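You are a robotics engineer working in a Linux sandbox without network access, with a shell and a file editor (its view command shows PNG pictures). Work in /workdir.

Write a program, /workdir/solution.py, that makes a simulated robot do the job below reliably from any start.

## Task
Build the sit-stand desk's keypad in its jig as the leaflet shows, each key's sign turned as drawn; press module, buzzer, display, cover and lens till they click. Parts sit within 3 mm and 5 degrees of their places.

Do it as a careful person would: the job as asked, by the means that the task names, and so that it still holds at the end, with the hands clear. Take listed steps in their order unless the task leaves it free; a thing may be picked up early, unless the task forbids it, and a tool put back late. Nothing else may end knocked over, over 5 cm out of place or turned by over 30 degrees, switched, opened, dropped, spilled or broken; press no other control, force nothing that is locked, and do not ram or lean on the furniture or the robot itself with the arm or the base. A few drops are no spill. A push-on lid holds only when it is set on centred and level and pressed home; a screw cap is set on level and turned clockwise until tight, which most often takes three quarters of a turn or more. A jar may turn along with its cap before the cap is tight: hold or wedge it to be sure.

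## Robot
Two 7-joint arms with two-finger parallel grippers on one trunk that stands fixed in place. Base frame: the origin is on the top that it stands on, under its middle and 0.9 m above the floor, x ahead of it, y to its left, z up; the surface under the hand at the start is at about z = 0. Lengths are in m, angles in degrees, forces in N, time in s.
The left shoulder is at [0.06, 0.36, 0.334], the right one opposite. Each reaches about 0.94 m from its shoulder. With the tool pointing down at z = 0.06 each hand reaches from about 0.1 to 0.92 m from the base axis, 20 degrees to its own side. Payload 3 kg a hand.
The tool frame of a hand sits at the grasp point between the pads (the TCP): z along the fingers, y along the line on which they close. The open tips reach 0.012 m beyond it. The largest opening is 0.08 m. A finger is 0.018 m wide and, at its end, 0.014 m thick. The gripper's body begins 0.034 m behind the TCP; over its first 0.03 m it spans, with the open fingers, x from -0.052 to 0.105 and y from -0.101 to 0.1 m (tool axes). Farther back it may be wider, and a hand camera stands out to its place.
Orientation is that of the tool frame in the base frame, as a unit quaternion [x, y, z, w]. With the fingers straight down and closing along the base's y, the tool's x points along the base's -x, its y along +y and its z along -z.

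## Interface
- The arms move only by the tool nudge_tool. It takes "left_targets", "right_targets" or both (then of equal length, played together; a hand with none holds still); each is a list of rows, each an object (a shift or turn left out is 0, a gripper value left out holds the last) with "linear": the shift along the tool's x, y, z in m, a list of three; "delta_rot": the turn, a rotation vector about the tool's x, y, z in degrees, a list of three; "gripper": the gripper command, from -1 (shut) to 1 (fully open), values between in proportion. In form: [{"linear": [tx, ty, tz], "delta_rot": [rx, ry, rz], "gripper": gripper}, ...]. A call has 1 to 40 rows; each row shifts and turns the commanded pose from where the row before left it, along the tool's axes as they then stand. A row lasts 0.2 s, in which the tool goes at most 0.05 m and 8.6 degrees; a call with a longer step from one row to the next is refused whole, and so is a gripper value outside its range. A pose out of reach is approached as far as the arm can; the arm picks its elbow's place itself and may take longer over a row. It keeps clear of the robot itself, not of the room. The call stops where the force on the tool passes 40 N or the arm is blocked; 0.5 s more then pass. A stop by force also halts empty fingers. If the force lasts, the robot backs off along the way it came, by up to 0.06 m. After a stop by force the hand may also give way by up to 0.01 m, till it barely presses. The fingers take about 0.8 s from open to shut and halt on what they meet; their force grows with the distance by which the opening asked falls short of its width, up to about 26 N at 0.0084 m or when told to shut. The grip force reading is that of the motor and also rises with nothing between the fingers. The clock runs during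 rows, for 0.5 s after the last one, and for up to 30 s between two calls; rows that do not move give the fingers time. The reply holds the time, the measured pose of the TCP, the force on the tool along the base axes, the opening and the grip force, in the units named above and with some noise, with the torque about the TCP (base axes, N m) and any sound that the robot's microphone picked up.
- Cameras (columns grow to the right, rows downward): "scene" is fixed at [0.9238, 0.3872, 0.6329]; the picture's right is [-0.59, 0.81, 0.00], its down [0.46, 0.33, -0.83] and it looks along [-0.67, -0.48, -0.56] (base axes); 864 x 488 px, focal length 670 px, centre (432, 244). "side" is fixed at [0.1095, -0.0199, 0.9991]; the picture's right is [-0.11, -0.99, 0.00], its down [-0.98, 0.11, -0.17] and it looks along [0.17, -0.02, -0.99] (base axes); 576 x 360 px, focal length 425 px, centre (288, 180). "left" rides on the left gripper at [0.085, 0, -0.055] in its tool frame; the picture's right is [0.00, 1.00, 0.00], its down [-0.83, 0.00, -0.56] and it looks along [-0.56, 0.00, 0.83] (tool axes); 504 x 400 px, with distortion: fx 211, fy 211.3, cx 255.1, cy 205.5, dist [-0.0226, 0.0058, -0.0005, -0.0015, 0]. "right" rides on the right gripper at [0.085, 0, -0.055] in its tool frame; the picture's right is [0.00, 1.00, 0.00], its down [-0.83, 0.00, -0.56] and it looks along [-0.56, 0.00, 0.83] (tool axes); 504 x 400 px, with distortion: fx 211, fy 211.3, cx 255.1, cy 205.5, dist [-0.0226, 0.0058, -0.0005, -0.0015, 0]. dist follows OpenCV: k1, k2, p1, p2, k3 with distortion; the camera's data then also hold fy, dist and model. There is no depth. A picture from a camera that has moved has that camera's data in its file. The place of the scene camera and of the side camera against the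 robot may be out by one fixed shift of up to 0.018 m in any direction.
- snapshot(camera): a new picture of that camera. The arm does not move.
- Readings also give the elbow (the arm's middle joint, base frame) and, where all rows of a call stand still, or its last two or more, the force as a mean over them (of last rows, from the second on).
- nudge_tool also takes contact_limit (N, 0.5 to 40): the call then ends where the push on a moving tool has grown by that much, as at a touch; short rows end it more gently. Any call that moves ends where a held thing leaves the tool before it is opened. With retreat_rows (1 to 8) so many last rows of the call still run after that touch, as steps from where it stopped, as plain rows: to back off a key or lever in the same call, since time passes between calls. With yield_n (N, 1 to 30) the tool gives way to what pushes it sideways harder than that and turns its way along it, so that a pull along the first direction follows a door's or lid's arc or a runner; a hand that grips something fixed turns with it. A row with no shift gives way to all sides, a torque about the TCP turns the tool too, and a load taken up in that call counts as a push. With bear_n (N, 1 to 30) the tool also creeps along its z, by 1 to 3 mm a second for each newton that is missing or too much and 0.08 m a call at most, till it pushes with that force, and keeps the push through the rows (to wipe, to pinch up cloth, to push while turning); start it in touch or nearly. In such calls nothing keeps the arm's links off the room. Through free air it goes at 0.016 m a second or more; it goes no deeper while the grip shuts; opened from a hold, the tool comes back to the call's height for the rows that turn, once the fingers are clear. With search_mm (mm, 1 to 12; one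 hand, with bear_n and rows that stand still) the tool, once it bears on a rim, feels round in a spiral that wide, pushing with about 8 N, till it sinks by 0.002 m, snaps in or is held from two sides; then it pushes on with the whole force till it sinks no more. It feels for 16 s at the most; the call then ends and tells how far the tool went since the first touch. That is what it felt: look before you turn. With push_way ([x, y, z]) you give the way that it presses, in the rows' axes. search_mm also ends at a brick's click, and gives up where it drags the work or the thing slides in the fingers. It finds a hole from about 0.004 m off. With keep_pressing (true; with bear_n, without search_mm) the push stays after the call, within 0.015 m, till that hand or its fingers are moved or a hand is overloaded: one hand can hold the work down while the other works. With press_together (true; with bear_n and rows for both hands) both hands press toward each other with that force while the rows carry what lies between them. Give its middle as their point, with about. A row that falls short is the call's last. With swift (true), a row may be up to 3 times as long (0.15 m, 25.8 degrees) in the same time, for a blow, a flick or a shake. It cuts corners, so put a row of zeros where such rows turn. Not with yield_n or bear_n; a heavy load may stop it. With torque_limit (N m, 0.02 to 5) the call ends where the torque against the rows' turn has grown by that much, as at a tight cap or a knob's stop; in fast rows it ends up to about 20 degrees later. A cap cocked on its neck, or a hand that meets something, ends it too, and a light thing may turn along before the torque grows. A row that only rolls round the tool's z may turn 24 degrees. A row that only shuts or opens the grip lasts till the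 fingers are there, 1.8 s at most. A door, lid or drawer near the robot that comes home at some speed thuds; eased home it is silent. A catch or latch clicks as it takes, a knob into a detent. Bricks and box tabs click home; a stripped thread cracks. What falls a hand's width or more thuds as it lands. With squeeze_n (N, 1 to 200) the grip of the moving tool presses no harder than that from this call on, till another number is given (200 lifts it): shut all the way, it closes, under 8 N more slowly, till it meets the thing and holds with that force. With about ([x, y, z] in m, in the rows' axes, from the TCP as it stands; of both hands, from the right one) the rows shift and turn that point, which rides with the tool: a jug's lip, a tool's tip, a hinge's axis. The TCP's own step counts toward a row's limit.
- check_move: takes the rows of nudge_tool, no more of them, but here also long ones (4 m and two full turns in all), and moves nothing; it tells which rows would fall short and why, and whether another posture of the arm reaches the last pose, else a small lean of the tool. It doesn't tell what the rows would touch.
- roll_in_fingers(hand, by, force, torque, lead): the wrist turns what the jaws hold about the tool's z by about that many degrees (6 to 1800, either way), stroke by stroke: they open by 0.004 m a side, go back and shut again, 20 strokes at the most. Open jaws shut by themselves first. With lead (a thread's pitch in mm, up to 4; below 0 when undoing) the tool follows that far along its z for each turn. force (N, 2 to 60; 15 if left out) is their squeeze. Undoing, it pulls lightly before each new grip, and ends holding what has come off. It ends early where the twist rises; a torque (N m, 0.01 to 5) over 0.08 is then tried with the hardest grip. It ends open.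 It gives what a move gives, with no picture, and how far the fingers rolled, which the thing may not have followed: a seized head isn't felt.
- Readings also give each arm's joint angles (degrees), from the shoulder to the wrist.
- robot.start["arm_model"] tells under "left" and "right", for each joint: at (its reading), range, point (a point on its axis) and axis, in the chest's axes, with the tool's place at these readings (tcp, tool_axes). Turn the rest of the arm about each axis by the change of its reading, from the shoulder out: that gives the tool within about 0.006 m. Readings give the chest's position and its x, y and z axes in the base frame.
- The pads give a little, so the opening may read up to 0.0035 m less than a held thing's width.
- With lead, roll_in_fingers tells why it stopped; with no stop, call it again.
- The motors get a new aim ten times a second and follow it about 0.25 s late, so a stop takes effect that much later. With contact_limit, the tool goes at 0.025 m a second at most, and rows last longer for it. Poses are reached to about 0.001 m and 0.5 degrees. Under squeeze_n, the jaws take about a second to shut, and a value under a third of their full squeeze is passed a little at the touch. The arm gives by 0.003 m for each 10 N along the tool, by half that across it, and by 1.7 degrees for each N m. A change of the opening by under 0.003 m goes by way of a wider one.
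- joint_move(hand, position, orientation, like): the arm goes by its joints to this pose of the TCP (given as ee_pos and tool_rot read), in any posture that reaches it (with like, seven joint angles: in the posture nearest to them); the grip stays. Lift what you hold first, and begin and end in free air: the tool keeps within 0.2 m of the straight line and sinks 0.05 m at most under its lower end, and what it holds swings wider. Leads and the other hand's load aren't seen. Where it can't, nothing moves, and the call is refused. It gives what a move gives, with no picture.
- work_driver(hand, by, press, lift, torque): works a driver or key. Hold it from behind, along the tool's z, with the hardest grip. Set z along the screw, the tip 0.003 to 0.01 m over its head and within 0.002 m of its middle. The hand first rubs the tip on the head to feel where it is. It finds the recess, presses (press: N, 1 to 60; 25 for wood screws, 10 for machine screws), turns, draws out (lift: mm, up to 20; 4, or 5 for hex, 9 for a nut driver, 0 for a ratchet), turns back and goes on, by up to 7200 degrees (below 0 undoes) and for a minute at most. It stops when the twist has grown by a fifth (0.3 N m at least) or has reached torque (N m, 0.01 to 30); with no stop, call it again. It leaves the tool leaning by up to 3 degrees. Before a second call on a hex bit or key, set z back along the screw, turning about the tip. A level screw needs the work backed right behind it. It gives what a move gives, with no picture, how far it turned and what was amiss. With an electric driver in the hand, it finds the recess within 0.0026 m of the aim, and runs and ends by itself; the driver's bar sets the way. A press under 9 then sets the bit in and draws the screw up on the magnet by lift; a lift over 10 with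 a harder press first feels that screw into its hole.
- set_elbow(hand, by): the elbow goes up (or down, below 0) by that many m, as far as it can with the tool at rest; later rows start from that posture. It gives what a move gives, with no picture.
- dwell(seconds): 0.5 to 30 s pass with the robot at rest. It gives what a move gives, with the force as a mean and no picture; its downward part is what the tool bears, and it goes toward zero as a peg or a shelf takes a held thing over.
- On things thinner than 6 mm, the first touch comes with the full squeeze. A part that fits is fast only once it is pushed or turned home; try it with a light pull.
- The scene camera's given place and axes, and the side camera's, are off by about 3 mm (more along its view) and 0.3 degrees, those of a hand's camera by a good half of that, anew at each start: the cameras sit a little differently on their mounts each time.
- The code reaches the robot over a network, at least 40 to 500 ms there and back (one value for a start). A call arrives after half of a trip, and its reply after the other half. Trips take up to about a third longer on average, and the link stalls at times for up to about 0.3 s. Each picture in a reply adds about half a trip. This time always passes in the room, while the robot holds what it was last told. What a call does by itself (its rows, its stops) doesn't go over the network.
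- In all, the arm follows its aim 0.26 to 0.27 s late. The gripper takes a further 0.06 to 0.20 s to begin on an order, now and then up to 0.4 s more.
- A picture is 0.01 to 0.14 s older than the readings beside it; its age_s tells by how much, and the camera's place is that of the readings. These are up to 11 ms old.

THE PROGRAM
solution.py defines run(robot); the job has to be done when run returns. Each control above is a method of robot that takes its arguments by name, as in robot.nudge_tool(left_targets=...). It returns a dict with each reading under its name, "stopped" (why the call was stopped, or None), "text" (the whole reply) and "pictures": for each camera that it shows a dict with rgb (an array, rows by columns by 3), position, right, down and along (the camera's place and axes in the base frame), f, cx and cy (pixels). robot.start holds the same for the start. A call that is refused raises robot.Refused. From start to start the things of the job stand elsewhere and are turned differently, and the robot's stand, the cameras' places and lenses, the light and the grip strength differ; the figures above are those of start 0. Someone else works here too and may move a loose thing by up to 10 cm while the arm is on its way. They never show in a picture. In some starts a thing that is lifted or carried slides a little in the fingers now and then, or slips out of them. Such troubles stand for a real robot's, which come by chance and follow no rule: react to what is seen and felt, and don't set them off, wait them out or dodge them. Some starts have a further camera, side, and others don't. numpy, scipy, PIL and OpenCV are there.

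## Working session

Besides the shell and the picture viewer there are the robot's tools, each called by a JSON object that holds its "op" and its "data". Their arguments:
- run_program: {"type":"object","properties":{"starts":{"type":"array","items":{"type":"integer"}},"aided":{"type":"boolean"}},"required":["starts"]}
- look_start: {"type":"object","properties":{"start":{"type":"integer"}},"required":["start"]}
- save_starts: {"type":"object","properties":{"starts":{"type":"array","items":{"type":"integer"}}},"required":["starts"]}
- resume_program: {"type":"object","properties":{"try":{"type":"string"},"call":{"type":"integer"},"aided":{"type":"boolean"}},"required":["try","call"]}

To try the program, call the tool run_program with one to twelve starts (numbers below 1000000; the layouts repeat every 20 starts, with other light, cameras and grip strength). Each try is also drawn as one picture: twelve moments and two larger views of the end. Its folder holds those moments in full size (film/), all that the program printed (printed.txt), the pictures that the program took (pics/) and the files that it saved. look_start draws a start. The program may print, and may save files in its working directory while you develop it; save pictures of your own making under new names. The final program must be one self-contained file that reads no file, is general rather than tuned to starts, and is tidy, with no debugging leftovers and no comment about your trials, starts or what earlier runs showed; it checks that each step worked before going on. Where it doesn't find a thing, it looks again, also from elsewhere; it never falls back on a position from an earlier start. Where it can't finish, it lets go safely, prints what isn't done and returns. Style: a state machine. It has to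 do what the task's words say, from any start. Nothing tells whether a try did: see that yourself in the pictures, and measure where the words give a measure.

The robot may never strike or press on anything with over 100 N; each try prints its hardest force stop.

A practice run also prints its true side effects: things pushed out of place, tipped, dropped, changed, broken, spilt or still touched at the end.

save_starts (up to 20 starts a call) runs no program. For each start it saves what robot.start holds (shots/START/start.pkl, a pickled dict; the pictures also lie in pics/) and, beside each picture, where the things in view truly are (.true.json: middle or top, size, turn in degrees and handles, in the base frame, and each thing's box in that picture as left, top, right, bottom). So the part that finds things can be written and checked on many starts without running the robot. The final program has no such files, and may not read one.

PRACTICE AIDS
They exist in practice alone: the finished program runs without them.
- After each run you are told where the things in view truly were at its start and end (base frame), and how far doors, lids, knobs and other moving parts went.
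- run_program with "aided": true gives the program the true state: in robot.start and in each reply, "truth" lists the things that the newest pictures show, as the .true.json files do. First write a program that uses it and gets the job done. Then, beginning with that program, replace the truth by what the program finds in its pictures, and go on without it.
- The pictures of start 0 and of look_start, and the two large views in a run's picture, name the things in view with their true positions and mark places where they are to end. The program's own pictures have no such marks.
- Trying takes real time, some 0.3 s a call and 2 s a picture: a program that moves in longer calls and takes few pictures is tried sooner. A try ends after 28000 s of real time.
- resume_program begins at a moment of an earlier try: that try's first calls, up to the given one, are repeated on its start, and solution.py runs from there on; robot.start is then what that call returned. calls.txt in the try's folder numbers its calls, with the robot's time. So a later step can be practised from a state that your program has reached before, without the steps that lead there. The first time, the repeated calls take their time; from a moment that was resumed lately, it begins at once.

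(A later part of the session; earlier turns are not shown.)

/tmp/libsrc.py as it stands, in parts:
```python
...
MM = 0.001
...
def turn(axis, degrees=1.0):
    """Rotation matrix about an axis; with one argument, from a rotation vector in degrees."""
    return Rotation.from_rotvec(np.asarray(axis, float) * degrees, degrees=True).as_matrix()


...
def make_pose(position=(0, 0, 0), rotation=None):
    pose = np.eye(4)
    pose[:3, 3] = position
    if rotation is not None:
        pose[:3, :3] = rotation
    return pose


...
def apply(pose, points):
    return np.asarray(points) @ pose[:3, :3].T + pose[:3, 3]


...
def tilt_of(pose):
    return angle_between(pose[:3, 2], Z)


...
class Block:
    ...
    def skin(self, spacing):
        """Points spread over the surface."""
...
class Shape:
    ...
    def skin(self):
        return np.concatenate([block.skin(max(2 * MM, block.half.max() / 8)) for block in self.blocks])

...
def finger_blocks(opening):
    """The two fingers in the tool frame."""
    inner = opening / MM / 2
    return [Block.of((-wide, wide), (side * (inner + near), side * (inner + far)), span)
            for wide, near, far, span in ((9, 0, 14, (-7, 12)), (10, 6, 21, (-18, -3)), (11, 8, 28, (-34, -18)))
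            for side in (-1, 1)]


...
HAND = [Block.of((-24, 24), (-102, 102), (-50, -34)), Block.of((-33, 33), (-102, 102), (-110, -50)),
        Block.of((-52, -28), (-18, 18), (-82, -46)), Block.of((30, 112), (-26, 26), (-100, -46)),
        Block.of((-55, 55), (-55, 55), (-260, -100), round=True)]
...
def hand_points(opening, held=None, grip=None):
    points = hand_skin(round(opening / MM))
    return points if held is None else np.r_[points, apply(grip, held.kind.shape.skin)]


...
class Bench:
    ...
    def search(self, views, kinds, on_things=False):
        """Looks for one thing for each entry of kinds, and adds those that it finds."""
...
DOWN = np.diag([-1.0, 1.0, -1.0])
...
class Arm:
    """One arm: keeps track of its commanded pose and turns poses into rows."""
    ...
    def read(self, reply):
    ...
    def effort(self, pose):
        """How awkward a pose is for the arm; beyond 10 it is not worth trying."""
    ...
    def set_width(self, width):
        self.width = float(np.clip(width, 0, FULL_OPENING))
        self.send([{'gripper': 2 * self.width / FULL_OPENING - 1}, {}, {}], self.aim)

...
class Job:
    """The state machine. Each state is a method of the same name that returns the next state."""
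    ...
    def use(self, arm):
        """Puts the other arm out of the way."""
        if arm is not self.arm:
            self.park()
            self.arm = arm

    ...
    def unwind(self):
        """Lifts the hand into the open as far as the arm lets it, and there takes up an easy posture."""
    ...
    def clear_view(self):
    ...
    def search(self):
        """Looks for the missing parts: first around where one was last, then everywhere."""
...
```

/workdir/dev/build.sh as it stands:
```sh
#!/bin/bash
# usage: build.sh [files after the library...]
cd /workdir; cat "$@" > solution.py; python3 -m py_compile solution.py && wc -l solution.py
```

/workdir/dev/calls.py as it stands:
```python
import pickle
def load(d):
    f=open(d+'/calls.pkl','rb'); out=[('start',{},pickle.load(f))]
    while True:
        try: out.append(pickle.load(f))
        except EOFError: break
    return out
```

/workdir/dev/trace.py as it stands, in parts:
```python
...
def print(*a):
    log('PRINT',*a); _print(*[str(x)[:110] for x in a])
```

{"op": "run_program", "data": {"starts": [0,1,2,20,21,22,23,26], "aided": true}}

```text
start 0: the program ran to its end; ended at 294 s after 966 calls; force stops 0; side effects: none; picture: runs/021_start0/film.png
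truly, at the start (base frame, m): circuit board middle [0.43, 0.085, 0.019], turned -90.0 degrees; key dome middle [0.428, -0.05, 0.013], turned -112.0 degrees; key dome middle [0.367, 0.257, 0.013], turned 53.0 degrees; key dome middle [0.262, 0.181, 0.013], turned 91.0 degrees; key dome middle [0.305, 0.059, 0.013], turned -161.0 degrees; key frame middle [0.214, 0.258, 0.013], turned -15.0 degrees; arrow keycap middle [0.327, -0.077, 0.016], turned -171.0 degrees; arrow keycap middle [0.2, -0.346, 0.016], turned -29.0 degrees; sit keycap middle [0.341, -0.143, 0.016], turned 82.0 degrees; stand keycap middle [0.358, -0.005, 0.016], turned 141.0 degrees; radio module middle [0.336, 0.106, 0.013], turned -151.0 degrees; buzzer middle [0.368, 0.151, 0.013], turned -95.0 degrees; height display middle [0.284, 0.107, 0.013], turned -11.0 degrees; keypad cover middle [0.453, -0.18, 0.015], turned 87.0 degrees; display lens middle [0.34, -0.312, 0.019], turned -90.0 degrees; spray bottle trigger middle [0.689, 0.221, 0.225], turned to -0.0 degrees (shut 0.0, open 20.0)
truly, at the end (base frame, m): circuit board middle [0.43, 0.085, 0.019], turned -90.0 degrees; key dome middle [0.428, -0.05, 0.013], turned -112.0 degrees; key dome middle [0.367, 0.257, 0.013], turned 53.0 degrees; key dome middle [0.262, 0.181, 0.013], turned 91.0 degrees; key dome middle [0.305, 0.059, 0.013], turned -161.0 degrees; key frame middle [0.214, 0.258, 0.013], turned -15.0 degrees; arrow keycap middle [0.327, -0.077, 0.016], turned -171.0 degrees; arrow keycap middle [0.2, -0.346, 0.016], turned -29.0 degrees; sit keycap middle [0.341, -0.143, 0.016], turned 82.0 degrees; stand keycap middle [0.358, -0.005, 0.016], turned 141.0 degrees; radio module middle [0.336, 0.106, 0.013], turned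 -151.0 degrees; buzzer middle [0.368, 0.151, 0.013], turned -95.0 degrees; height display middle [0.284, 0.107, 0.013], turned -11.0 degrees; keypad cover middle [0.453, -0.18, 0.015], turned 87.0 degrees; display lens middle [0.34, -0.312, 0.019], turned -90.0 degrees; sponge middle [0.43, 0.41, 0.016]
truly, parts that move: spray bottle trigger turns from 0 (shut) to 20 (open) degrees: -0 at the start, -0 to -0 on the way, -0 at the end
950

start 1: the program ran to its end; ended at 73 s after 966 calls; force stops 0; side effects: none; picture: runs/021_start1/film.png
truly, at the start (base frame, m): circuit board middle [0.43, 0.185, 0.019], turned -90.0 degrees; key dome middle [0.239, 0.281, 0.013], turned 90.0 degrees; key dome middle [0.389, 0.057, 0.013], turned -119.0 degrees; key dome middle [0.374, 0.006, 0.013], turned -109.0 degrees; key dome middle [0.337, 0.246, 0.013], turned 18.0 degrees; key frame middle [0.245, 0.359, 0.013], turned -174.0 degrees; arrow keycap middle [0.353, -0.052, 0.016], turned -42.0 degrees; arrow keycap middle [0.265, -0.31, 0.008], turned -172.0 degrees; sit keycap middle [0.428, 0.052, 0.016], turned -103.0 degrees; stand keycap middle [0.371, -0.112, 0.016], turned 26.0 degrees; radio module middle [0.339, 0.107, 0.013], turned 54.0 degrees; buzzer middle [0.325, 0.045, 0.013], turned 61.0 degrees; height display middle [0.29, -0.084, 0.013], turned -5.0 degrees; keypad cover middle [0.43, -0.085, 0.015], turned -90.0 degrees; display lens middle [0.34, -0.212, 0.019], turned -90.0 degrees; spray bottle trigger middle [0.73, 0.375, 0.225], turned to -0.0 degrees (shut 0.0, open 20.0)
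truly, at the end (base frame, m): circuit board middle [0.43, 0.185, 0.019], turned -90.0 degrees; key dome middle [0.239, 0.281, 0.013], turned 90.0 degrees; key dome middle [0.389, 0.057, 0.013], turned -119.0 degrees; key dome middle [0.374, 0.006, 0.013], turned -109.0 degrees; key dome middle [0.337, 0.246, 0.013], turned 18.0 degrees; key frame middle [0.245, 0.359, 0.013], turned -174.0 degrees; arrow keycap middle [0.353, -0.052, 0.016], turned -42.0 degrees; arrow keycap middle [0.265, -0.31, 0.008], turned -172.0 degrees; sit keycap middle [0.428, 0.052, 0.016], turned -103.0 degrees; stand keycap middle [0.371, -0.112, 0.016], turned 26.0 degrees; radio module middle [0.339, 0.107, 0.013], turned 54.0 degrees; buzzer middle [0.325, 0.045, 0.013], turned 61.0 degrees; height display middle [0.29, -0.084, 0.013], turned -5.0 degrees; keypad cover middle [0.43, -0.085, 0.015], turned -90.0 degrees; display lens middle [0.34, -0.212, 0.019], turned -90.0 degrees; sponge middle [0.43, 0.51, 0.016]
truly, parts that move: spray bottle trigger turns from 0 (shut) to 20 (open) degrees: -0 at the start, -0 to -0 on the way, -0 at the end
950

start 2: the program ran to its end; ended at 85 s after 966 calls; force stops 0; side effects: none; picture: runs/021_start2/film.png
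truly, at the start (base frame, m): circuit board middle [0.38, 0.235, 0.019], turned -90.0 degrees; key dome middle [0.333, 0.448, 0.005], turned 134.0 degrees; key dome middle [0.45, 0.312, 0.005], turned -81.0 degrees; key dome middle [0.149, 0.058, 0.013], turned -95.0 degrees; key dome middle [0.224, 0.349, 0.013], turned -51.0 degrees; key frame middle [0.312, 0.146, 0.013], turned -88.0 degrees; arrow keycap middle [0.433, 0.092, 0.014], turned -77.0 degrees; arrow keycap middle [0.203, -0.136, 0.016], turned -179.0 degrees; sit keycap middle [0.244, -0.158, 0.016], turned 94.0 degrees; stand keycap middle [0.302, -0.054, 0.016], turned -180.0 degrees; radio module middle [0.271, 0.401, 0.013], turned 32.0 degrees; buzzer middle [0.292, 0.285, 0.013], turned 61.0 degrees; height display middle [0.313, 0.337, 0.013], turned 129.0 degrees; keypad cover middle [0.376, -0.137, 0.015], turned -82.0 degrees; display lens middle [0.29, -0.162, 0.019], turned -90.0 degrees; keypad leaflet middle [0.57, 0.054, 0.133], turned -92.0 degrees
truly, at the end (base frame, m): circuit board middle [0.38, 0.235, 0.019], turned -90.0 degrees; key dome middle [0.333, 0.448, 0.005], turned 134.0 degrees; key dome middle [0.45, 0.312, 0.005], turned -81.0 degrees; key dome middle [0.149, 0.058, 0.013], turned -95.0 degrees; key dome middle [0.224, 0.349, 0.013], turned -51.0 degrees; key frame middle [0.312, 0.146, 0.013], turned -88.0 degrees; arrow keycap middle [0.433, 0.092, 0.014], turned -77.0 degrees; arrow keycap middle [0.203, -0.136, 0.016], turned -179.0 degrees; sit keycap middle [0.244, -0.158, 0.016], turned 94.0 degrees; stand keycap middle [0.302, -0.054, 0.016], turned -180.0 degrees; radio module middle [0.271, 0.401, 0.013], turned 32.0 degrees; buzzer middle [0.292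, 0.285, 0.013], turned 61.0 degrees; height display middle [0.313, 0.337, 0.013], turned 129.0 degrees; keypad cover middle [0.376, -0.137, 0.015], turned -82.0 degrees; display lens middle [0.29, -0.162, 0.019], turned -90.0 degrees; sponge middle [0.38, 0.56, 0.016]
truly, parts that move: spray bottle trigger turns from 0 (shut) to 20 (open) degrees: -0 at the start, -0 to -0 on the way, -0 at the end
950

start 20: the program ran to its end; ended at 439 s after 966 calls; force stops 0; side effects: none; picture: runs/021_start20/film.png
truly, at the start (base frame, m): circuit board middle [0.43, 0.085, 0.019], turned -90.0 degrees; key dome middle [0.428, -0.05, 0.013], turned -112.0 degrees; key dome middle [0.367, 0.257, 0.013], turned 53.0 degrees; key dome middle [0.262, 0.181, 0.013], turned 91.0 degrees; key dome middle [0.305, 0.059, 0.013], turned -161.0 degrees; key frame middle [0.214, 0.258, 0.013], turned -15.0 degrees; arrow keycap middle [0.327, -0.077, 0.016], turned -171.0 degrees; arrow keycap middle [0.2, -0.346, 0.016], turned -29.0 degrees; sit keycap middle [0.341, -0.143, 0.016], turned 82.0 degrees; stand keycap middle [0.358, -0.005, 0.016], turned 141.0 degrees; radio module middle [0.336, 0.106, 0.013], turned -151.0 degrees; buzzer middle [0.368, 0.151, 0.013], turned -95.0 degrees; height display middle [0.284, 0.107, 0.013], turned -11.0 degrees; keypad cover middle [0.453, -0.18, 0.015], turned 87.0 degrees; display lens middle [0.34, -0.312, 0.019], turned -90.0 degrees; spray bottle trigger middle [0.689, 0.221, 0.225], turned to -0.0 degrees (shut 0.0, open 20.0)
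truly, at the end (base frame, m): circuit board middle [0.43, 0.085, 0.019], turned -90.0 degrees; key dome middle [0.428, -0.05, 0.013], turned -112.0 degrees; key dome middle [0.367, 0.257, 0.013], turned 53.0 degrees; key dome middle [0.262, 0.181, 0.013], turned 91.0 degrees; key dome middle [0.305, 0.059, 0.013], turned -161.0 degrees; key frame middle [0.214, 0.258, 0.013], turned -15.0 degrees; arrow keycap middle [0.327, -0.077, 0.016], turned -171.0 degrees; arrow keycap middle [0.2, -0.346, 0.016], turned -29.0 degrees; sit keycap middle [0.341, -0.143, 0.016], turned 82.0 degrees; stand keycap middle [0.358, -0.005, 0.016], turned 141.0 degrees; radio module middle [0.336, 0.106, 0.013], turned -151.0 degrees; buzzer middle [0.368, 0.151, 0.013], turned -95.0 degrees; height display middle [0.284, 0.107, 0.013], turned -11.0 degrees; keypad cover middle [0.453, -0.18, 0.015], turned 87.0 degrees; display lens middle [0.34, -0.312, 0.019], turned -90.0 degrees; sponge middle [0.43, 0.41, 0.016]
truly, parts that move: spray bottle trigger turns from 0 (shut) to 20 (open) degrees: -0 at the start, -0 to -0 on the way, -0 at the end
950

start 21: the program ran to its end; ended at 108 s after 966 calls; force stops 0; side effects: none; picture: runs/021_start21/film.png
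truly, at the start (base frame, m): circuit board middle [0.43, 0.185, 0.019], turned -90.0 degrees; key dome middle [0.239, 0.281, 0.013], turned 90.0 degrees; key dome middle [0.389, 0.057, 0.013], turned -119.0 degrees; key dome middle [0.374, 0.006, 0.013], turned -109.0 degrees; key dome middle [0.337, 0.246, 0.013], turned 18.0 degrees; key frame middle [0.245, 0.359, 0.013], turned -174.0 degrees; arrow keycap middle [0.353, -0.052, 0.016], turned -42.0 degrees; arrow keycap middle [0.265, -0.31, 0.008], turned -172.0 degrees; sit keycap middle [0.428, 0.052, 0.016], turned -103.0 degrees; stand keycap middle [0.371, -0.112, 0.016], turned 26.0 degrees; radio module middle [0.339, 0.107, 0.013], turned 54.0 degrees; buzzer middle [0.325, 0.045, 0.013], turned 61.0 degrees; height display middle [0.29, -0.084, 0.013], turned -5.0 degrees; keypad cover middle [0.43, -0.085, 0.015], turned -90.0 degrees; display lens middle [0.34, -0.212, 0.019], turned -90.0 degrees; spray bottle trigger middle [0.73, 0.375, 0.225], turned to -0.0 degrees (shut 0.0, open 20.0)
truly, at the end (base frame, m): circuit board middle [0.43, 0.185, 0.019], turned -90.0 degrees; key dome middle [0.239, 0.281, 0.013], turned 90.0 degrees; key dome middle [0.389, 0.057, 0.013], turned -119.0 degrees; key dome middle [0.374, 0.006, 0.013], turned -109.0 degrees; key dome middle [0.337, 0.246, 0.013], turned 18.0 degrees; key frame middle [0.245, 0.359, 0.013], turned -174.0 degrees; arrow keycap middle [0.353, -0.052, 0.016], turned -42.0 degrees; arrow keycap middle [0.265, -0.31, 0.008], turned -172.0 degrees; sit keycap middle [0.428, 0.052, 0.016], turned -103.0 degrees; stand keycap middle [0.371, -0.112, 0.016], turned 26.0 degrees; radio module middle [0.339, 0.107, 0.013], turned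 54.0 degrees; buzzer middle [0.325, 0.045, 0.013], turned 61.0 degrees; height display middle [0.29, -0.084, 0.013], turned -5.0 degrees; keypad cover middle [0.43, -0.085, 0.015], turned -90.0 degrees; display lens middle [0.34, -0.212, 0.019], turned -90.0 degrees; sponge middle [0.43, 0.51, 0.016]
truly, parts that move: spray bottle trigger turns from 0 (shut) to 20 (open) degrees: -0 at the start, -0 to -0 on the way, -0 at the end
950

start 22: the program ran to its end; ended at 86 s after 966 calls; force stops 0; side effects: none; picture: runs/021_start22/film.png
truly, at the start (base frame, m): circuit board middle [0.38, 0.235, 0.019], turned -90.0 degrees; key dome middle [0.333, 0.448, 0.005], turned 134.0 degrees; key dome middle [0.45, 0.312, 0.005], turned -81.0 degrees; key dome middle [0.149, 0.058, 0.013], turned -95.0 degrees; key dome middle [0.224, 0.349, 0.013], turned -51.0 degrees; key frame middle [0.312, 0.146, 0.013], turned -88.0 degrees; arrow keycap middle [0.433, 0.092, 0.014], turned -77.0 degrees; arrow keycap middle [0.203, -0.136, 0.016], turned -179.0 degrees; sit keycap middle [0.244, -0.158, 0.016], turned 94.0 degrees; stand keycap middle [0.302, -0.054, 0.016], turned -180.0 degrees; radio module middle [0.271, 0.401, 0.013], turned 32.0 degrees; buzzer middle [0.292, 0.285, 0.013], turned 61.0 degrees; height display middle [0.313, 0.337, 0.013], turned 129.0 degrees; keypad cover middle [0.376, -0.137, 0.015], turned -82.0 degrees; display lens middle [0.29, -0.162, 0.019], turned -90.0 degrees; sponge middle [0.38, 0.56, 0.016]
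truly, at the end (base frame, m): circuit board middle [0.38, 0.235, 0.019], turned -90.0 degrees; key dome middle [0.333, 0.448, 0.005], turned 134.0 degrees; key dome middle [0.45, 0.312, 0.005], turned -81.0 degrees; key dome middle [0.149, 0.058, 0.013], turned -95.0 degrees; key dome middle [0.224, 0.349, 0.013], turned -51.0 degrees; key frame middle [0.312, 0.146, 0.013], turned -88.0 degrees; arrow keycap middle [0.433, 0.092, 0.014], turned -77.0 degrees; arrow keycap middle [0.203, -0.136, 0.016], turned -179.0 degrees; sit keycap middle [0.244, -0.158, 0.016], turned 94.0 degrees; stand keycap middle [0.302, -0.054, 0.016], turned -180.0 degrees; radio module middle [0.271, 0.401, 0.013], turned 32.0 degrees; buzzer middle [0.292, 0.285, 0.013], turned 61.0 degrees; height display middle [0.313, 0.337, 0.013], turned 129.0 degrees; keypad cover middle [0.376, -0.137, 0.015], turned -82.0 degrees; display lens middle [0.29, -0.162, 0.019], turned -90.0 degrees; sponge middle [0.38, 0.56, 0.016]
950

start 23: the program ran to its end; ended at 126 s after 966 calls; force stops 0; side effects: none; picture: runs/021_start23/film.png
truly, at the start (base frame, m): circuit board middle [0.43, 0.185, 0.019], turned -90.0 degrees; key dome middle [0.316, 0.346, 0.013], turned 17.0 degrees; key dome middle [0.198, 0.29, 0.013], turned 20.0 degrees; key dome middle [0.358, 0.322, 0.013], turned -6.0 degrees; key dome middle [0.216, 0.203, 0.013], turned -14.0 degrees; key frame middle [0.331, 0.059, 0.013], turned -84.0 degrees; arrow keycap middle [0.359, -0.063, 0.016], turned 19.0 degrees; arrow keycap middle [0.243, -0.186, 0.016], turned -34.0 degrees; sit keycap middle [0.357, -0.156, 0.016], turned 152.0 degrees; stand keycap middle [0.38, -0.301, 0.008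], turned 65.0 degrees; radio module middle [0.39, 0.328, 0.013], turned 58.0 degrees; buzzer middle [0.271, 0.321, 0.013], turned -55.0 degrees; height display middle [0.281, 0.191, 0.013], turned 37.0 degrees; keypad cover middle [0.43, -0.085, 0.015], turned -90.0 degrees; display lens middle [0.34, -0.212, 0.019], turned -90.0 degrees; spray bottle trigger middle [0.699, 0.339, 0.225], turned to -0.0 degrees (shut 0.0, open 20.0)
truly, at the end (base frame, m): circuit board middle [0.43, 0.185, 0.019], turned -90.0 degrees; key dome middle [0.316, 0.346, 0.013], turned 17.0 degrees; key dome middle [0.198, 0.29, 0.013], turned 20.0 degrees; key dome middle [0.358, 0.322, 0.013], turned -6.0 degrees; key dome middle [0.216, 0.203, 0.013], turned -14.0 degrees; key frame middle [0.331, 0.059, 0.013], turned -84.0 degrees; arrow keycap middle [0.359, -0.063, 0.016], turned 19.0 degrees; arrow keycap middle [0.243, -0.186, 0.016], turned -34.0 degrees; sit keycap middle [0.357, -0.156, 0.016], turned 152.0 degrees; stand keycap middle [0.38, -0.301, 0.008], turned 65.0 degrees; radio module middle [0.39, 0.328, 0.013], turned 58.0 degrees; buzzer middle [0.271, 0.321, 0.013], turned -55.0 degrees; height display middle [0.281, 0.191, 0.013], turned 37.0 degrees; keypad cover middle [0.43, -0.085, 0.015], turned -90.0 degrees; display lens middle [0.34, -0.212, 0.019], turned -90.0 degrees; sponge middle [0.43, 0.51, 0.016]
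truly, parts that move: spray bottle trigger turns from 0 (shut) to 20 (open) degrees: -0 at the start, -0 to -0 on the way, -0 at the end
950

start 26: the program ran to its end; ended at 282 s after 966 calls; force stops 0; side effects: none; picture: runs/021_start26/film.png
truly, at the start (base frame, m): circuit board middle [0.43, 0.085, 0.019], turned -90.0 degrees; key dome middle [0.205, 0.174, 0.013], turned 42.0 degrees; key dome middle [0.342, 0.33, 0.005], turned 96.0 degrees; key dome middle [0.383, 0.205, 0.013], turned 71.0 degrees; key dome middle [0.304, 0.227, 0.013], turned 159.0 degrees; key frame middle [0.355, 0.036, 0.013], turned -85.0 degrees; arrow keycap middle [0.432, -0.338, 0.016], turned 27.0 degrees; arrow keycap middle [0.295, -0.285, 0.016], turned 97.0 degrees; sit keycap middle [0.331, -0.201, 0.016], turned -117.0 degrees; stand keycap middle [0.348, -0.439, 0.008], turned 126.0 degrees; radio module middle [0.375, -0.141, 0.013], turned 121.0 degrees; buzzer middle [0.484, 0.109, 0.005], turned 84.0 degrees; height display middle [0.201, 0.246, 0.013], turned -120.0 degrees; keypad cover middle [0.43, -0.185, 0.015], turned -90.0 degrees; display lens middle [0.34, -0.312, 0.019], turned -90.0 degrees; spray bottle trigger middle [0.671, 0.258, 0.225], turned to -0.0 degrees (shut 0.0, open 20.0)
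truly, at the end (base frame, m): circuit board middle [0.43, 0.085, 0.019], turned -90.0 degrees; key dome middle [0.205, 0.174, 0.013], turned 42.0 degrees; key dome middle [0.342, 0.33, 0.005], turned 96.0 degrees; key dome middle [0.383, 0.205, 0.013], turned 71.0 degrees; key dome middle [0.304, 0.227, 0.013], turned 159.0 degrees; key frame middle [0.355, 0.036, 0.013], turned -85.0 degrees; arrow keycap middle [0.432, -0.338, 0.016], turned 27.0 degrees; arrow keycap middle [0.295, -0.285, 0.016], turned 97.0 degrees; sit keycap middle [0.331, -0.201, 0.016], turned -117.0 degrees; stand keycap middle [0.348, -0.439, 0.008], turned 126.0 degrees; radio module middle [0.375, -0.141, 0.013], turned 121.0 degrees; buzzer middle [0.484, 0.109, 0.005], turned 84.0 degrees; height display middle [0.201, 0.246, 0.013], turned -120.0 degrees; keypad cover middle [0.43, -0.185, 0.015], turned -90.0 degrees; display lens middle [0.34, -0.312, 0.019], turned -90.0 degrees; sponge middle [0.43, 0.41, 0.016]
truly, parts that move: spray bottle trigger turns from 0 (shut) to 20 (open) degrees: -0 at the start, -0 to -0 on the way, -0 at the end
950
```

```bash
cd /workdir && cat > dev/k1.py <<'EOF'
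exec(open('/workdir/dev/st.py').read())
import re
D=[x for f in _g.glob('/workdir/runs/021*/map.pkl') for x in pickle.load(open(f,'rb'))]
arms={s:Arm(Rb,s) for s in('left','right')}
def cls(t):
    if 'short' not in t: return 'ok'
    if 'another posture' in t: return 'other'
    if 'no clear posture' in t: return 'no'
    return '?'
EOF
cat > /tmp/q.py <<'EOF'
exec(open('/workdir/dev/k1.py').read())
print(len(D),Counter((d[0],d[1],cls(d[4])) for d in D))
print(Counter((d[0],d[1],re.search(r'\(row \d+: ([^;(]*)',d[4])[1]) for d in D if 'short' in d[4]).most_common(30))
# right arm at the left base: distance of hand points by height
for side,region,cx,cy in (('right','base',.06,.36),('left','base',.06,.36),('left','mast',.02,0)):
    rows=[]
    for s,reg,o,pose,t in D:
        if (s,reg)==(side,region):
            P=apply(pose,hand_points(o)); r=np.hypot(P[:,0]-cx,P[:,1]-cy); nf=sum(len(b.skin(2.5*MM)) for b in finger_blocks(round(o/MM)*MM))
            rows.append((cls(t),r[:nf].min(),r[nf:].min(),arms[s].effort(pose)))
    print(side,region)
    for name,i,edges in (('fingers',1,np.arange(.06,.15,.005)),('body',2,np.arange(.025,.15,.005))):
        out=[]
        for a in edges:
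            c=Counter(r[0] for r in rows if a<=r[i]<a+.005 and (r[3-i]>0.11 or name=='body' and r[1]>0.10))
            if c: out.append('%.0f:%d/%d/%d'%(a*1e3,c['ok'],c['other'],c['no']))
        print('  ',name,' '.join(out))
    out=[]
    for a,b in ((0,1),(1,2),(2,3),(3,5),(5,10),(10,20),(20,1e3),(1e3,np.inf)):
        c=Counter(r[0] for r in rows if a<r[3]<=b); out.append('%s:%d/%d/%d'%(a,c['ok'],c['other'],c['no']))
    print('   effort',' '.join(out))
EOF
python3 /tmp/q.py
```

```text
7600 Counter({('right', 'base', 'no'): 2144, ('left', 'base', 'no'): 1903, ('left', 'base', 'other'): 1351, ('left', 'mast', 'ok'): 797, ('right', 'base', 'ok'): 498, ('left', 'mast', 'other'): 400, ('left', 'base', 'ok'): 346, ('right', 'base', 'other'): 158, ('left', 'mast', 'no'): 3})
[(('left', 'base', "the arm would meet the robot's body"), 1715), (('right', 'base', "the arm would meet the robot's body"), 1195), (('left', 'base', 'joint 2, 4 at its end '), 1025), (('right', 'base', 'the arm would meet the other arm'), 1008), (('left', 'base', 'joint 4 at its end '), 484), (('left', 'mast', "the arm would meet the robot's body"), 228), (('left', 'mast', 'joint 7 at its end '), 85), (('right', 'base', 'the arm is stretched'), 73), (('left', 'mast', 'joint 4 at its end '), 52), (('left', 'mast', 'joint 2, 4 at its end '), 27), (('right', 'base', 'joint 7 at its end '), 26), (('left', 'base', 'joint 2, 7 at its end '), 14), (('left', 'base', 'joint 2, 4, 7 at its end '), 8), (('left', 'mast', 'joint 4, 7 at its end '), 7), (('left', 'base', 'joint 4, 7 at its end '), 5), (('left', 'base', 'joint 7 at its end '), 3), (('left', 'mast', 'joint 2, 7 at its end '), 2), (('left', 'mast', 'joint 5 at its end '), 1), (('left', 'mast', 'joint 3, 7 at its end '), 1)]
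right base
   fingers 105:0/0/1 115:1/1/0 120:3/0/4 125:1/0/1 130:7/0/2 135:3/1/8 140:13/2/7 145:13/5/17
   body 60:1/1/285 65:1/0/252 70:2/2/279 75:5/4/299 80:17/10/262 85:44/18/182 90:45/23/107 95:59/19/73 100:46/24/57 105:58/8/38 110:40/13/41 115:27/8/32 120:41/8/24 125:30/5/26 130:28/5/18 135:17/5/16 140:16/4/6 145:8/0/12
   effort 0:178/29/4 1:96/35/12 2:50/24/15 3:48/30/58 5:20/20/201 10:5/6/306 20:4/1/224 1000.0:97/13/1324
left base
   fingers 100:0/1/0 110:1/0/0 115:1/1/0 120:0/2/1 125:1/3/0 130:4/2/0 135:3/5/1 140:11/23/0 145:15/25/0
   body 60:0/0/323 65:0/3/326 70:1/12/298 75:2/40/322 80:13/97/266 85:28/154/155 90:42/171/55 95:42/147/25 100:34/160/4 105:33/135/1 110:32/84/0 115:21/72/1 120:21/69/0 125:15/61/1 130:19/48/0 135:9/45/0 140:9/24/0 145:11/12/0
   effort 0:178/33/0 1:69/45/1 2:44/41/5 3:39/68/18 5:15/34/53 10:1/5/88 20:0/0/51 1000.0:0/1125/1687
left mast
   fingers 125:0/1/0 130:0/1/0 135:1/0/0 140:2/3/0 145:4/5/0
   body 25:15/4/0 30:8/10/0 35:13/5/0 40:14/6/0 45:26/7/0 50:25/6/0 55:37/11/1 60:48/15/0 65:44/16/1 70:45/10/0 75:38/21/0 80:44/17/0 85:45/18/0 90:43/9/0 95:37/15/0 100:34/16/0 105:30/14/0 110:29/21/0 115:15/15/0 120:13/14/0 125:11/14/0 130:12/15/0 135:13/17/0 140:5/9/0 145:2/0/0
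   effort 0:507/249/0 1:144/21/1 2:33/16/0 3:9/29/0 5:1/2/0 10:0/0/0 20:0/0/0 1000.0:103/83/2
```

```bash
cd /workdir && cat > /tmp/q.py <<'EOF'
exec(open('/workdir/dev/k1.py').read())
from scipy.optimize import minimize
# per part of the hand: smallest distance from the base axis, by height bands
def parts(o):
    F=finger_blocks(o)
    return [np.concatenate([b.skin(3*MM) for b in F[:2]]),np.concatenate([b.skin(4*MM) for b in F[2:]])]+[b.skin(8*MM) for b in HAND]
PC={o:parts(o) for o in (0.026,0.04,0.08)}
for side in ('left','right'):
    S=[d for d in D if d[0]==side and d[1]=='base']
    y=np.array([cls(d[4])!='no' for d in S])
    R=[];A=[];H=[]
    for s,reg,o,pose,t in S:
        r=[];a=[];h=[]
        for p in PC[round(o,3)]:
            P=apply(pose,p)-(.06,.36,0); q=np.hypot(P[:,0],P[:,1]); i=q.argmin(); r.append(q[i]); a.append(np.degrees(np.arctan2(P[i,1],P[i,0]))); h.append(P[i,2])
        R.append(r);A.append(a);H.append(h)
    R,A,H=map(np.array,(R,A,H))
    print(side,y.mean())
    for k,name in enumerate('tips knuckles body1 body2 back camera wrist'.split()):
        others=np.delete(R,k,1).min(1)
        out=[]
        for a in np.arange(.06,.12,.005):
            m=(R[:,k]>=a)&(R[:,k]<a+.005)
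            out.append('%.0f:%d/%d'%(a*1e3,y[m].sum(),m.sum()))
        print('  %-9s'%name,' '.join(out))
    if side=='left':
        for i in np.argsort(R[:,0]+(~y))[:25]: print(np.round(R[i]*1e3),'az %.0f z %.0f'%(A[i,0],H[i,0]*1e3),cls(S[i][4]),'%.1f'%arms[side].effort(S[i][3]),'lean %.0f'%tilt_of(S[i][3]@make_pose(rotation=DOWN)))
EOF
python3 /tmp/q.py
```

```text
left 0.4713888888888889
  tips      60:0/2 65:0/3 70:0/5 75:0/6 80:0/14 85:0/26 90:0/23 95:3/44 100:4/33 105:6/57 110:14/66 115:26/114
  knuckles  60:0/0 65:0/2 70:0/1 75:0/8 80:0/7 85:0/20 90:0/31 95:1/39 100:3/43 105:3/78 110:10/111 115:20/140
  body1     60:0/17 65:0/110 70:0/173 75:0/205 80:5/237 85:28/258 90:65/280 95:135/237 100:121/191 105:124/184 110:130/191 115:135/188
  body2     60:0/42 65:0/212 70:0/253 75:6/234 80:24/261 85:67/271 90:115/252 95:146/228 100:133/197 105:145/202 110:144/187 115:102/138
  back      60:0/5 65:0/25 70:0/23 75:0/34 80:0/43 85:0/67 90:6/77 95:16/67 100:35/85 105:88/115 110:76/105 115:82/115
  camera    60:0/23 65:0/113 70:0/95 75:7/102 80:26/120 85:41/99 90:72/88 95:67/84 100:59/83 105:49/69 110:31/47 115:46/62
  wrist     60:0/0 65:2/12 70:2/20 75:3/40 80:7/64 85:8/106 90:9/97 95:23/120 100:46/136 105:74/180 110:82/221 115:99/239
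[ 96. 107. 124. 132. 165.  83. 162.] az 21 z 25 other 7.4 lean 54
[ 97. 100.  87.  85. 100. 154. 118.] az 69 z 28 other inf lean 26
[ 97. 104.  99. 103. 131. 164. 160.] az 57 z 65 other 2.4 lean 46
[100. 104.  92.  90. 109. 160. 132.] az 64 z 31 other 5.6 lean 32
[101. 104.  95.  95. 162.  81. 132.] az 23 z 25 other 10.8 lean 32
[102. 111. 122. 126. 115. 170. 152.] az 58 z 59 other 1.6 lean 44
[104. 108. 102. 105. 166.  78. 141.] az -13 z 52 ok 12.4 lean 38
[107. 112. 115. 116. 106. 171. 133.] az 75 z 25 other 2.9 lean 32
[108. 116. 123. 125. 108. 173. 138.] az 16 z 44 ok 2.1 lean 43
[108. 110.  92.  96. 170. 101. 148.] az 61 z 20 other 2.7 lean 41
[109. 109. 102. 101.  99. 165. 117.] az 73 z 12 other inf lean 32
[109. 114.  97. 106. 170. 145. 175.] az 37 z 68 ok 1.1 lean 53
[110. 113.  95. 102. 167. 113. 160.] az 38 z 61 ok 2.0 lean 49
[110. 111.  88.  87. 119. 166. 131.] az 48 z 21 other inf lean 25
[111. 115.  99.  98. 172.  95. 142.] az -20 z 52 ok 3.9 lean 31
[112. 118.  92. 103. 158. 165. 175.] az 61 z 71 ok 3.5 lean 47
[112. 115.  95.  93. 171. 100. 141.] az -7 z 59 other 5.6 lean 29
[112. 112.  83.  82. 168. 102. 130.] az 63 z 26 other inf lean 25
[113. 118. 111. 118. 175. 115. 172.] az 58 z 26 ok 0.5 lean 52
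[113. 117. 104. 110. 172. 114. 166.] az 56 z 32 other 0.8 lean 50
[113. 115.  96.  96. 174.  99. 141.] az -20 z 29 ok 3.8 lean 28
[113. 119. 117. 116. 179.  93. 155.] az -87 z 68 ok 2.4 lean 41
[114. 120. 124. 126. 122. 179. 154.] az -19 z 55 ok 0.8 lean 38
[114. 117. 113. 111. 104. 172. 124.] az 13 z 23 other inf lean 22
[114. 121. 126. 129. 182.  93. 163.] az -43 z 59 ok 2.7 lean 41
right 0.2342857142857143
  tips      60:0/0 65:0/4 70:0/4 75:0/8 80:0/9 85:0/17 90:0/24 95:1/40 100:1/49 105:2/73 110:9/101 115:8/113
  knuckles  60:0/0 65:0/1 70:0/4 75:0/3 80:0/8 85:0/20 90:0/32 95:0/49 100:1/78 105:1/101 110:2/103 115:9/144
  body1     60:0/9 65:0/81 70:0/125 75:0/163 80:0/193 85:0/231 90:16/212 95:40/196 100:49/157 105:49/139 110:53/161 115:49/134
  body2     60:0/38 65:0/187 70:0/181 75:1/193 80:3/216 85:17/228 90:38/216 95:46/148 100:65/184 105:45/139 110:49/124 115:45/111
  back      60:0/15 65:0/41 70:0/50 75:0/54 80:0/62 85:0/67 90:0/66 95:1/67 100:21/71 105:26/78 110:29/74 115:32/87
  camera    60:0/13 65:0/89 70:0/93 75:1/78 80:7/88 85:13/71 90:31/68 95:16/53 100:22/55 105:15/40 110:19/46 115:9/28
  wrist     60:1/22 65:1/54 70:2/59 75:1/61 80:3/72 85:3/102 90:2/90 95:4/88 100:19/119 105:25/130 110:28/150 115:32/180
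```

```bash
cd /workdir && sed -n 488,526p runs/020_start34/log.txt | cut -c1-200; echo; sed -n 42,60p runs/020_start34/log.txt | cut -c1-200;  echo; sed -n 450,552p runs/020_start31/log.txt | grep -v "feel\|settle" | cut -c1-180 | awk 'NR<22 || !/check\]/'
```

```text
NEXT_STEP #846 t=912.2 cpu=60 right sit key
CHOOSE_GRASP #846 t=912.2 cpu=60 right stand key
   plan right stand key direct cost 0.6 open 36 grasp 335.19 -297.35 20.85 0.00 -0.00 126.83
INSPECT #848 t=912.2 cpu=60 right stand key
   measure stand key 334.91 -297.03 0.82 -0.00 -0.00 -52.95 0.78 moved 0.4 2
CHOOSE_GRASP #856 t=921.3 cpu=60 right stand key
   plan right stand key direct cost -1.1 open 36 grasp 334.91 -297.03 20.82 -0.00 -0.00 127.05
PICK #857 t=921.3 cpu=61 right stand key
   feel True  {'limit': 4, 'step': 0.004} 335.50 -298.80 29.80 -0.20 0.10 126.77 [-0.7, 0.3, 0.9]
   settle [-0.0, -0.4, 0.3] 0.3
   feel True  {'limit': 4} 335.30 -297.00 20.20 -0.15 0.20 127.28 [-0.2, 0.1, 0.0]
   closed 21.3
   feel True  {'limit': 8, 'step': 0.004} 334.60 -297.00 31.20 -0.21 0.10 127.28 [0.1, 0.0, -0.1]
CARRY #865 t=933.6 cpu=61 right stand key
   [866 check] right hand would fall short: row 1 (row 1: joint 4 at its end (1 is at the shoulder); short by 0.009 m and 0.0 degrees; another po
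   [867 check] right hand would fall short: row 1 (row 1: joint 4 at its end (1 is at the shoulder); short by 0.009 m and 0.0 degrees; another po
   [868 check] right hand would fall short: row 1 (row 1: joint 4 at its end (1 is at the shoulder); short by 0.009 m and 0.0 degrees; another po
   [869 check] right hand would fall short: row 1 (row 1: joint 4 at its end (1 is at the shoulder); short by 0.009 m and 0.0 degrees; another po
   [870 check] right hand would fall short: row 1, 2 (row 1: joint 4 at its end (1 is at the shoulder); short by 0.007 m and 0.0 degrees; another
   [871 check] right hand would fall short: row 1, 2 (row 1: joint 4 at its end (1 is at the shoulder); short by 0.007 m and 0.0 degrees; another
   [872 nudge] right hand out of reach, approached as far as the arm can: row 2 (row 2: joint 4 at its end (1 is at the shoulder); short by 0.027 m and 0.0 degrees)
   [873 nudge] right hand out of reach, approached as far as the arm can: row 1 (row 1: joint 4 at its end (1 is at the shoulder); short by 0.034 m and 0.0 degrees)
   [874 nudge] right hand out of reach, approached as far as the arm can: row 1 (row 1: joint 4 at its end (1 is at the shoulder); short by 0.038 m and 0.0 degrees)
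   [875 nudge] right hand out of reach, approached as far as the arm can: row 1 (row 1: joint 4 at its end (1 is at the shoulder); short by 0.036 m and 0.0 degrees)
   [876 nudge] right hand out of reach, approached as far as the arm can: row 1 (row 1: joint 4 at its end (1 is at the shoulder); short by 0.038 m and 0.0 degrees)
   unwound right 334.60 -297.00 31.20 -0.21 0.10 127.28 [-9.0, 14.0, 5.0, 166.0, -70.0, 1.0, -62.0] -> 333.40 -297.60 58.30 -0.10 -0.21 127.28 [-27.0, 4.0, 28.0, 174.0, -36.0, 3.0, -90.0]
   [877 check] right hand would fall short: row 1, 2, 3, 4, 5, 6, 7, 8, 9 (row 1: joint 4 at its end (1 is at the shoulder); short by 0.007 m and
   [878 check] right hand would fall short: row 1 (row 1: joint 4 at its end (1 is at the shoulder); short by 0.007 m and 0.0 degrees; another po
   [879 check] right hand would fall short: row 1 (row 1: joint 4 at its end (1 is at the shoulder); short by 0.007 m and 0.0 degrees; another po
   [880 check] right hand would fall short: row 1 (row 1: joint 4 at its end (1 is at the shoulder); short by 0.007 m and 0.0 degrees; another po
   [881 check] right hand would fall short: row 1, 2, 3, 4, 5, 6, 7, 8, 9 (row 1: joint 4 at its end (1 is at the shoulder); short by 0.037 m and
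   [882 check] right hand would fall short: row 1 (row 1: joint 4 at its end (1 is at the shoulder); short by 0.037 m and 0.0 degrees; another po
PRINT stand key: no free way for the hand
RECOVER #882 t=939.9 cpu=61 right stand key
LAY_DOWN #883 t=942.6 cpu=61 right stand key
   [885 check] right hand would fall short: row 1 (row 1: joint 4 at its end (1 is at the shoulder); short by 0.007 m and 0.0 degrees; another po
   [886 check] right hand would fall short: row 1 (row 1: joint 4 at its end (1 is at the shoulder); short by 0.007 m and 0.0 degrees; another po
   [887 check] right hand would fall short: row 1 (row 1: joint 4 at its end (1 is at the shoulder); short by 0.007 m and 0.0 degrees; another po
   [888 check] right hand would fall short: row 1 (row 1: joint 4 at its end (1 is at the shoulder); short by 0.007 m and 0.0 degrees; another po

NEXT_STEP #160 t=188.8 cpu=33 right circuit board
CHOOSE_GRASP #160 t=188.8 cpu=33 right radio module
   plan left radio module direct cost 0.9 open 26 grasp 420.83 335.40 24.47 -0.00 -0.00 -16.35
INSPECT #164 t=196.1 cpu=33 left radio module
   measure radio module 421.14 335.57 8.96 -0.00 0.00 164.62 0.69 moved 0.4 2
CHOOSE_GRASP #172 t=205.9 cpu=34 left radio module
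   plan left radio module direct cost -1.1 open 26 grasp 421.14 335.57 24.46 -0.00 0.00 -15.38
PICK #173 t=205.9 cpu=34 left radio module
   feel True  {'limit': 4, 'step': 0.004} 421.40 334.90 32.50 -0.14 -0.21 -15.29 [-0.4, 1.6, 0.0]
   settle [0.9, -0.4, -0.1] 0.4
   feel True  {'limit': 4} 421.70 336.50 23.90 -0.31 0.27 -15.29 [0.1, 0.7, 0.2]
   closed 10.9
   feel True  {'limit': 8, 'step': 0.004} 420.70 335.40 36.40 0.16 0.32 -15.63 [-0.9, 0.1, -0.6]
CARRY #181 t=217.5 cpu=34 left radio module
   [183 nudge] stopped in row 11 (left hand): the arm was blocked (arm near the robot's body); the commanded pose is now the measured one
PRINT radio module: stopped in row 11 (left hand): the arm was blocked (arm near the robot's body); the commanded pose is now the measured one
RECOVER #183 t=220.7 cpu=34 left radio module
LAY_DOWN #184 t=222.0 cpu=34 left radio module
   feel False   354.50 -39.50 23.70 -0.16 0.16 -90.00 [-0.4, 0.0, 1.0]

NEXT_STEP #768 t=892.5 cpu=60 right cover
CHOOSE_GRASP #768 t=892.5 cpu=60 right lens
   plan right lens direct cost 0.8 open 41 grasp 340.39 -311.96 30.78 0.00 0.00 90.30
INSPECT #770 t=892.5 cpu=60 right lens
   [772 check] right hand would fall short: row 27, 31 (row 27: joint 5, 6 at its end (1 is at the shoulder); short by 0.004 m and 4.0 degrees; a
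   measure lens 340.43 -311.74 16.99 0.00 0.00 90.51 0.75 moved 0.2 2
CHOOSE_GRASP #779 t=906.5 cpu=60 right lens
   plan right lens direct cost -1.2 open 41 grasp 340.43 -311.74 30.79 0.00 0.00 90.51
PICK #780 t=906.5 cpu=60 right lens
   closed 25.7
CARRY #788 t=918.7 cpu=60 right lens
   [789 check] right hand would fall short: row 10 (row 10: joint 6, 7 at its end (1 is at the shoulder); short by 0.011 m and 1.0 degrees; anoth
   [790 check] right hand would fall short: row 11 (row 11: joint 6, 7 at its end (1 is at the shoulder); short by 0.013 m and 1.0 degrees; anoth
   [791 check] right hand would fall short: row 9, 10 (row 9: joint 5, 6, 7 at its end (1 is at the shoulder); short by 0.026 m and 1.0 degrees; 
   [792 check] right hand would fall short: row 9, 10 (row 9: joint 5, 6, 7 at its end (1 is at the shoulder); short by 0.035 m and 0.0 degrees; 
   [793 check] right hand would fall short: row 10, 11 (row 10: joint 6, 7 at its end (1 is at the shoulder); short by 0.011 m and 0.0 degrees; a
   [794 check] right hand would fall short: row 11, 12 (row 11: joint 6, 7 at its end (1 is at the shoulder); short by 0.024 m and 0.0 degrees; a
   [796 nudge] right hand out of reach, approached as far as the arm can: row 2 (row 2: joint 5, 6 at its end (1 is at the shoulder); short by 0.031 m and 1.0 degrees)
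   [797 nudge] right hand out of reach, approached as far as the arm can: row 1 (row 1: joint 5, 6 at its end (1 is at the shoulder); short by 0.033 m and 0.0 degrees)
   [798 nudge] right hand out of reach, approached as far as the arm can: row 1 (row 1: joint 5, 6 at its end (1 is at the shoulder); short by 0.021 m and 0.0 degrees)
   [799 nudge] right hand out of reach, approached as far as the arm can: row 1 (row 1: joint 5, 6 at its end (1 is at the shoulder); short by 0.033 m and 0.0 degrees)
   unwound right 340.30 -311.70 43.30 0.00 -0.16 90.49 [32.0, 22.0, -33.0, 148.0, -136.0, -17.0, 48.0] -> 347.50 -288.50 157.40 0.41 -0.73 90.40 [76.0, 9.0, -67.0, 144.0, -165.0, -
PRINT lens: no free way for the hand
RECOVER #805 t=925.0 cpu=61 right lens
LAY_DOWN #806 t=927.7 cpu=61 right lens
CHOOSE_GRASP #812 t=936.2 cpu=61 right lens
   [817 nudge] right hand out of reach, approached as far as the arm can: row 1 (row 1: joint 6, 7 at its end (1 is at the shoulder); short by 0.036 m and 0.0 degrees)
   [818 nudge] right hand out of reach, approached as far as the arm can: row 1 (row 1: joint 5, 6, 7 at its end (1 is at the shoulder); short by 0.012 m and 0.0 degrees)
   [819 nudge] right hand out of reach, approached as far as the arm can: row 1 (row 1: joint 5, 6, 7 at its end (1 is at the shoulder); short by 0.02 m and 1.0 degrees)
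   [820 nudge] right hand out of reach, approached as far as the arm can: row 1 (row 1: joint 5, 6, 7 at its end (1 is at the shoulder); short by 0.021 m and 1.0 degrees)
   [821 nudge] right hand out of reach, approached as far as the arm can: row 1 (row 1: joint 5, 6, 7 at its end (1 is at the shoulder); short by 0.024 m and 0.0 degrees)
   unwound right 356.10 -40.20 56.00 0.00 -0.49 90.16 [61.0, 36.0, -19.0, 114.0, -160.0, -33.0, 119.0] -> 356.90 -74.60 109.10 1.70 -2.19 90.00 [62.0, 25.0, -23.0, 122.0, -163.0, -
   [828 nudge] right hand out of reach, approached as far as the arm can: row 1 (row 1: joint 5, 6, 7 at its end (1 is at the shoulder); short by 0.021 m and 1.0 degrees)
   [829 nudge] right hand out of reach, approached as far as the arm can: row 1 (row 1: joint 5, 6, 7 at its end (1 is at the shoulder); short by 0.026 m and 1.0 degrees)
   [830 nudge] right hand out of reach, approached as far as the arm can: row 1 (row 1: joint 5, 6 at its end (1 is at the shoulder); short by 0.024 m and 1.0 degrees)
   [831 nudge] right hand out of reach, approached as far as the arm can: row 1 (row 1: joint 5, 6 at its end (1 is at the shoulder); short by 0.021 m and 0.0 degrees)
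   [832 nudge] right hand out of reach, approached as far as the arm can: row 1 (row 1: joint 5, 6 at its end (1 is at the shoulder); short by 0.031 m and 1.0 degrees)
   unwound right 356.90 -74.60 109.10 1.70 -2.19 90.00 [62.0, 25.0, -23.0, 122.0, -163.0, -33.0, 117.0] -> 356.60 -96.10 143.90 3.57 -3.89 90.08 [64.0, 18.0, -26.0, 127.0, -165.0, 
PRINT lens: no free way for the hand
RECOVER #838 t=947.4 cpu=62 right lens
CHOOSE_GRASP #839 t=949.6 cpu=62 right lens
   [840 nudge] right hand out of reach, approached as far as the arm can: row 1 (row 1: joint 5, 6 at its end (1 is at the shoulder); short by 0.02 m and 0.0 degrees)
   [841 nudge] right hand out of reach, approached as far as the arm can: row 1 (row 1: joint 5, 6 at its end (1 is at the shoulder); short by 0.022 m and 1.0 degrees)
   [842 nudge] right hand out of reach, approached as far as the arm can: row 1 (row 1: joint 5, 6 at its end (1 is at the shoulder); short by 0.024 m and 1.0 degrees)
   [843 nudge] right hand out of reach, approached as far as the arm can: row 1 (row 1: joint 5, 6 at its end (1 is at the shoulder); short by 0.019 m and 0.0 degrees)
   [844 nudge] right hand out of reach, approached as far as the arm can: row 1 (row 1: joint 5, 6 at its end (1 is at the shoulder); short by 0.023 m and 1.0 degrees)
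   unwound right 356.60 -95.90 143.90 3.57 -3.89 90.08 [64.0, 18.0, -26.0, 127.0, -165.0, -33.0, 116.0] -> 379.70 -200.00 300.40 0.11 -0.11 0.11 [13.0, -33.0, 13.0, 155.0, 8.0, 58.
   plan left lens direct cost 1.0 open 41 grasp 355.69 -39.04 22.79 -0.16 -0.49 -89.84
INSPECT #849 t=963.0 cpu=62 left lens
   measure lens 356.20 -39.66 8.96 -0.16 -0.49 90.39 0.84 moved 0.7 2
CHOOSE_GRASP #857 t=973.5 cpu=62 left lens
   plan left lens direct cost -1.4 open 41 grasp 356.08 -39.62 22.76 -0.16 -0.49 -89.61
PICK #858 t=973.5 cpu=62 left lens
   closed 25.9
CARRY #866 t=985.5 cpu=62 left lens
   inhand [-0.1, 0.1, 0.1] [0.0, -0.7, -0.0] 0.71 50
   inhand [0.3, 0.1, -0.7] [0.0, -1.6, -0.0] 0.62 48
   guide cover -0.46 0.16 0.80 0.00 0.00 0.11
INSERT #869 t=987.4 cpu=62 left lens
   bear None 3  -0.43 0.45 1.96 -0.08 0.16 0.38 [-0.3, -0.2, 1.7]
   bear None 3  0.01 0.45 2.56 -0.08 0.00 0.30 [-0.9, 0.5, 0.9]
   [880 nudge] heard: snap
   [881 nudge] heard: pop
   bear None 14  -0.38 0.43 2.26 -0.16 -0.08 0.13 [-0.4, -1.4, 1.9]
   [883 nudge] heard: snap
CHECK #884 t=1011.8 cpu=62 left lens
   guide cover -0.60 0.27 0.80 0.00 -0.00 0.33
   placed lens 0.60 -0.61 0.56 0.05 -0.90 0.78 0.69 2
```

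```bash
cd /workdir && cat > dev/x22.py <<'EOF'

def run(robot):
    import pickle
    rng=np.random.default_rng(int(robot.start['pictures']['scene']['rgb'].sum())%100000)
    job=Job(robot); job.clear_view(); out=[]
    for arm,n,opening in ((job.arms[1],110,0.022),(job.arms[1],30,0.06),(job.arms[0],50,0.022)):
        job.use(arm); job.unwind()
        arm.set_width(opening); pts=hand_points(opening); k=0
        while k<n:
            az=rng.uniform(-70,60); way=az+rng.uniform(-70,70); lean=rng.uniform(0,58) if rng.random()<0.4 else rng.uniform(35,58)
            twist=rng.choice([0,180])+(rng.uniform(-90,90) if rng.random()<0.25 else 0)
            R=turn(turn(Z,way)@Y,lean)@turn(Z,way+twist)@DOWN
            P=pts@R.T
            if P[:,2].argmin()>1500 and P[:,2].min()<-0.03: continue
            z=rng.choice([0.002,0.01,0.01,0.03])-P[:,2].min(); lo,hi=0.075,0.203; k+=1
            pose=lambda r: make_pose((0.06+r*np.cos(np.radians(az)),0.36+r*np.sin(np.radians(az)),z),R)
            for i in range(7):
                r=(lo+hi)/2
                t=robot.check_move(**{arm.side+'_targets':arm.rows(arm.aim,[pose(r)])})['text']
                if 'no clear posture' in t: lo=r
                else: hi=r
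            out.append((arm.side,opening,pose((lo+hi)/2),hi))
        pickle.dump(out,open('map.pkl','wb'))
    print(len(out))
EOF
dev/build.sh src/[a-z]_*.py dev/x22.py
```

```text
1958 solution.py
```

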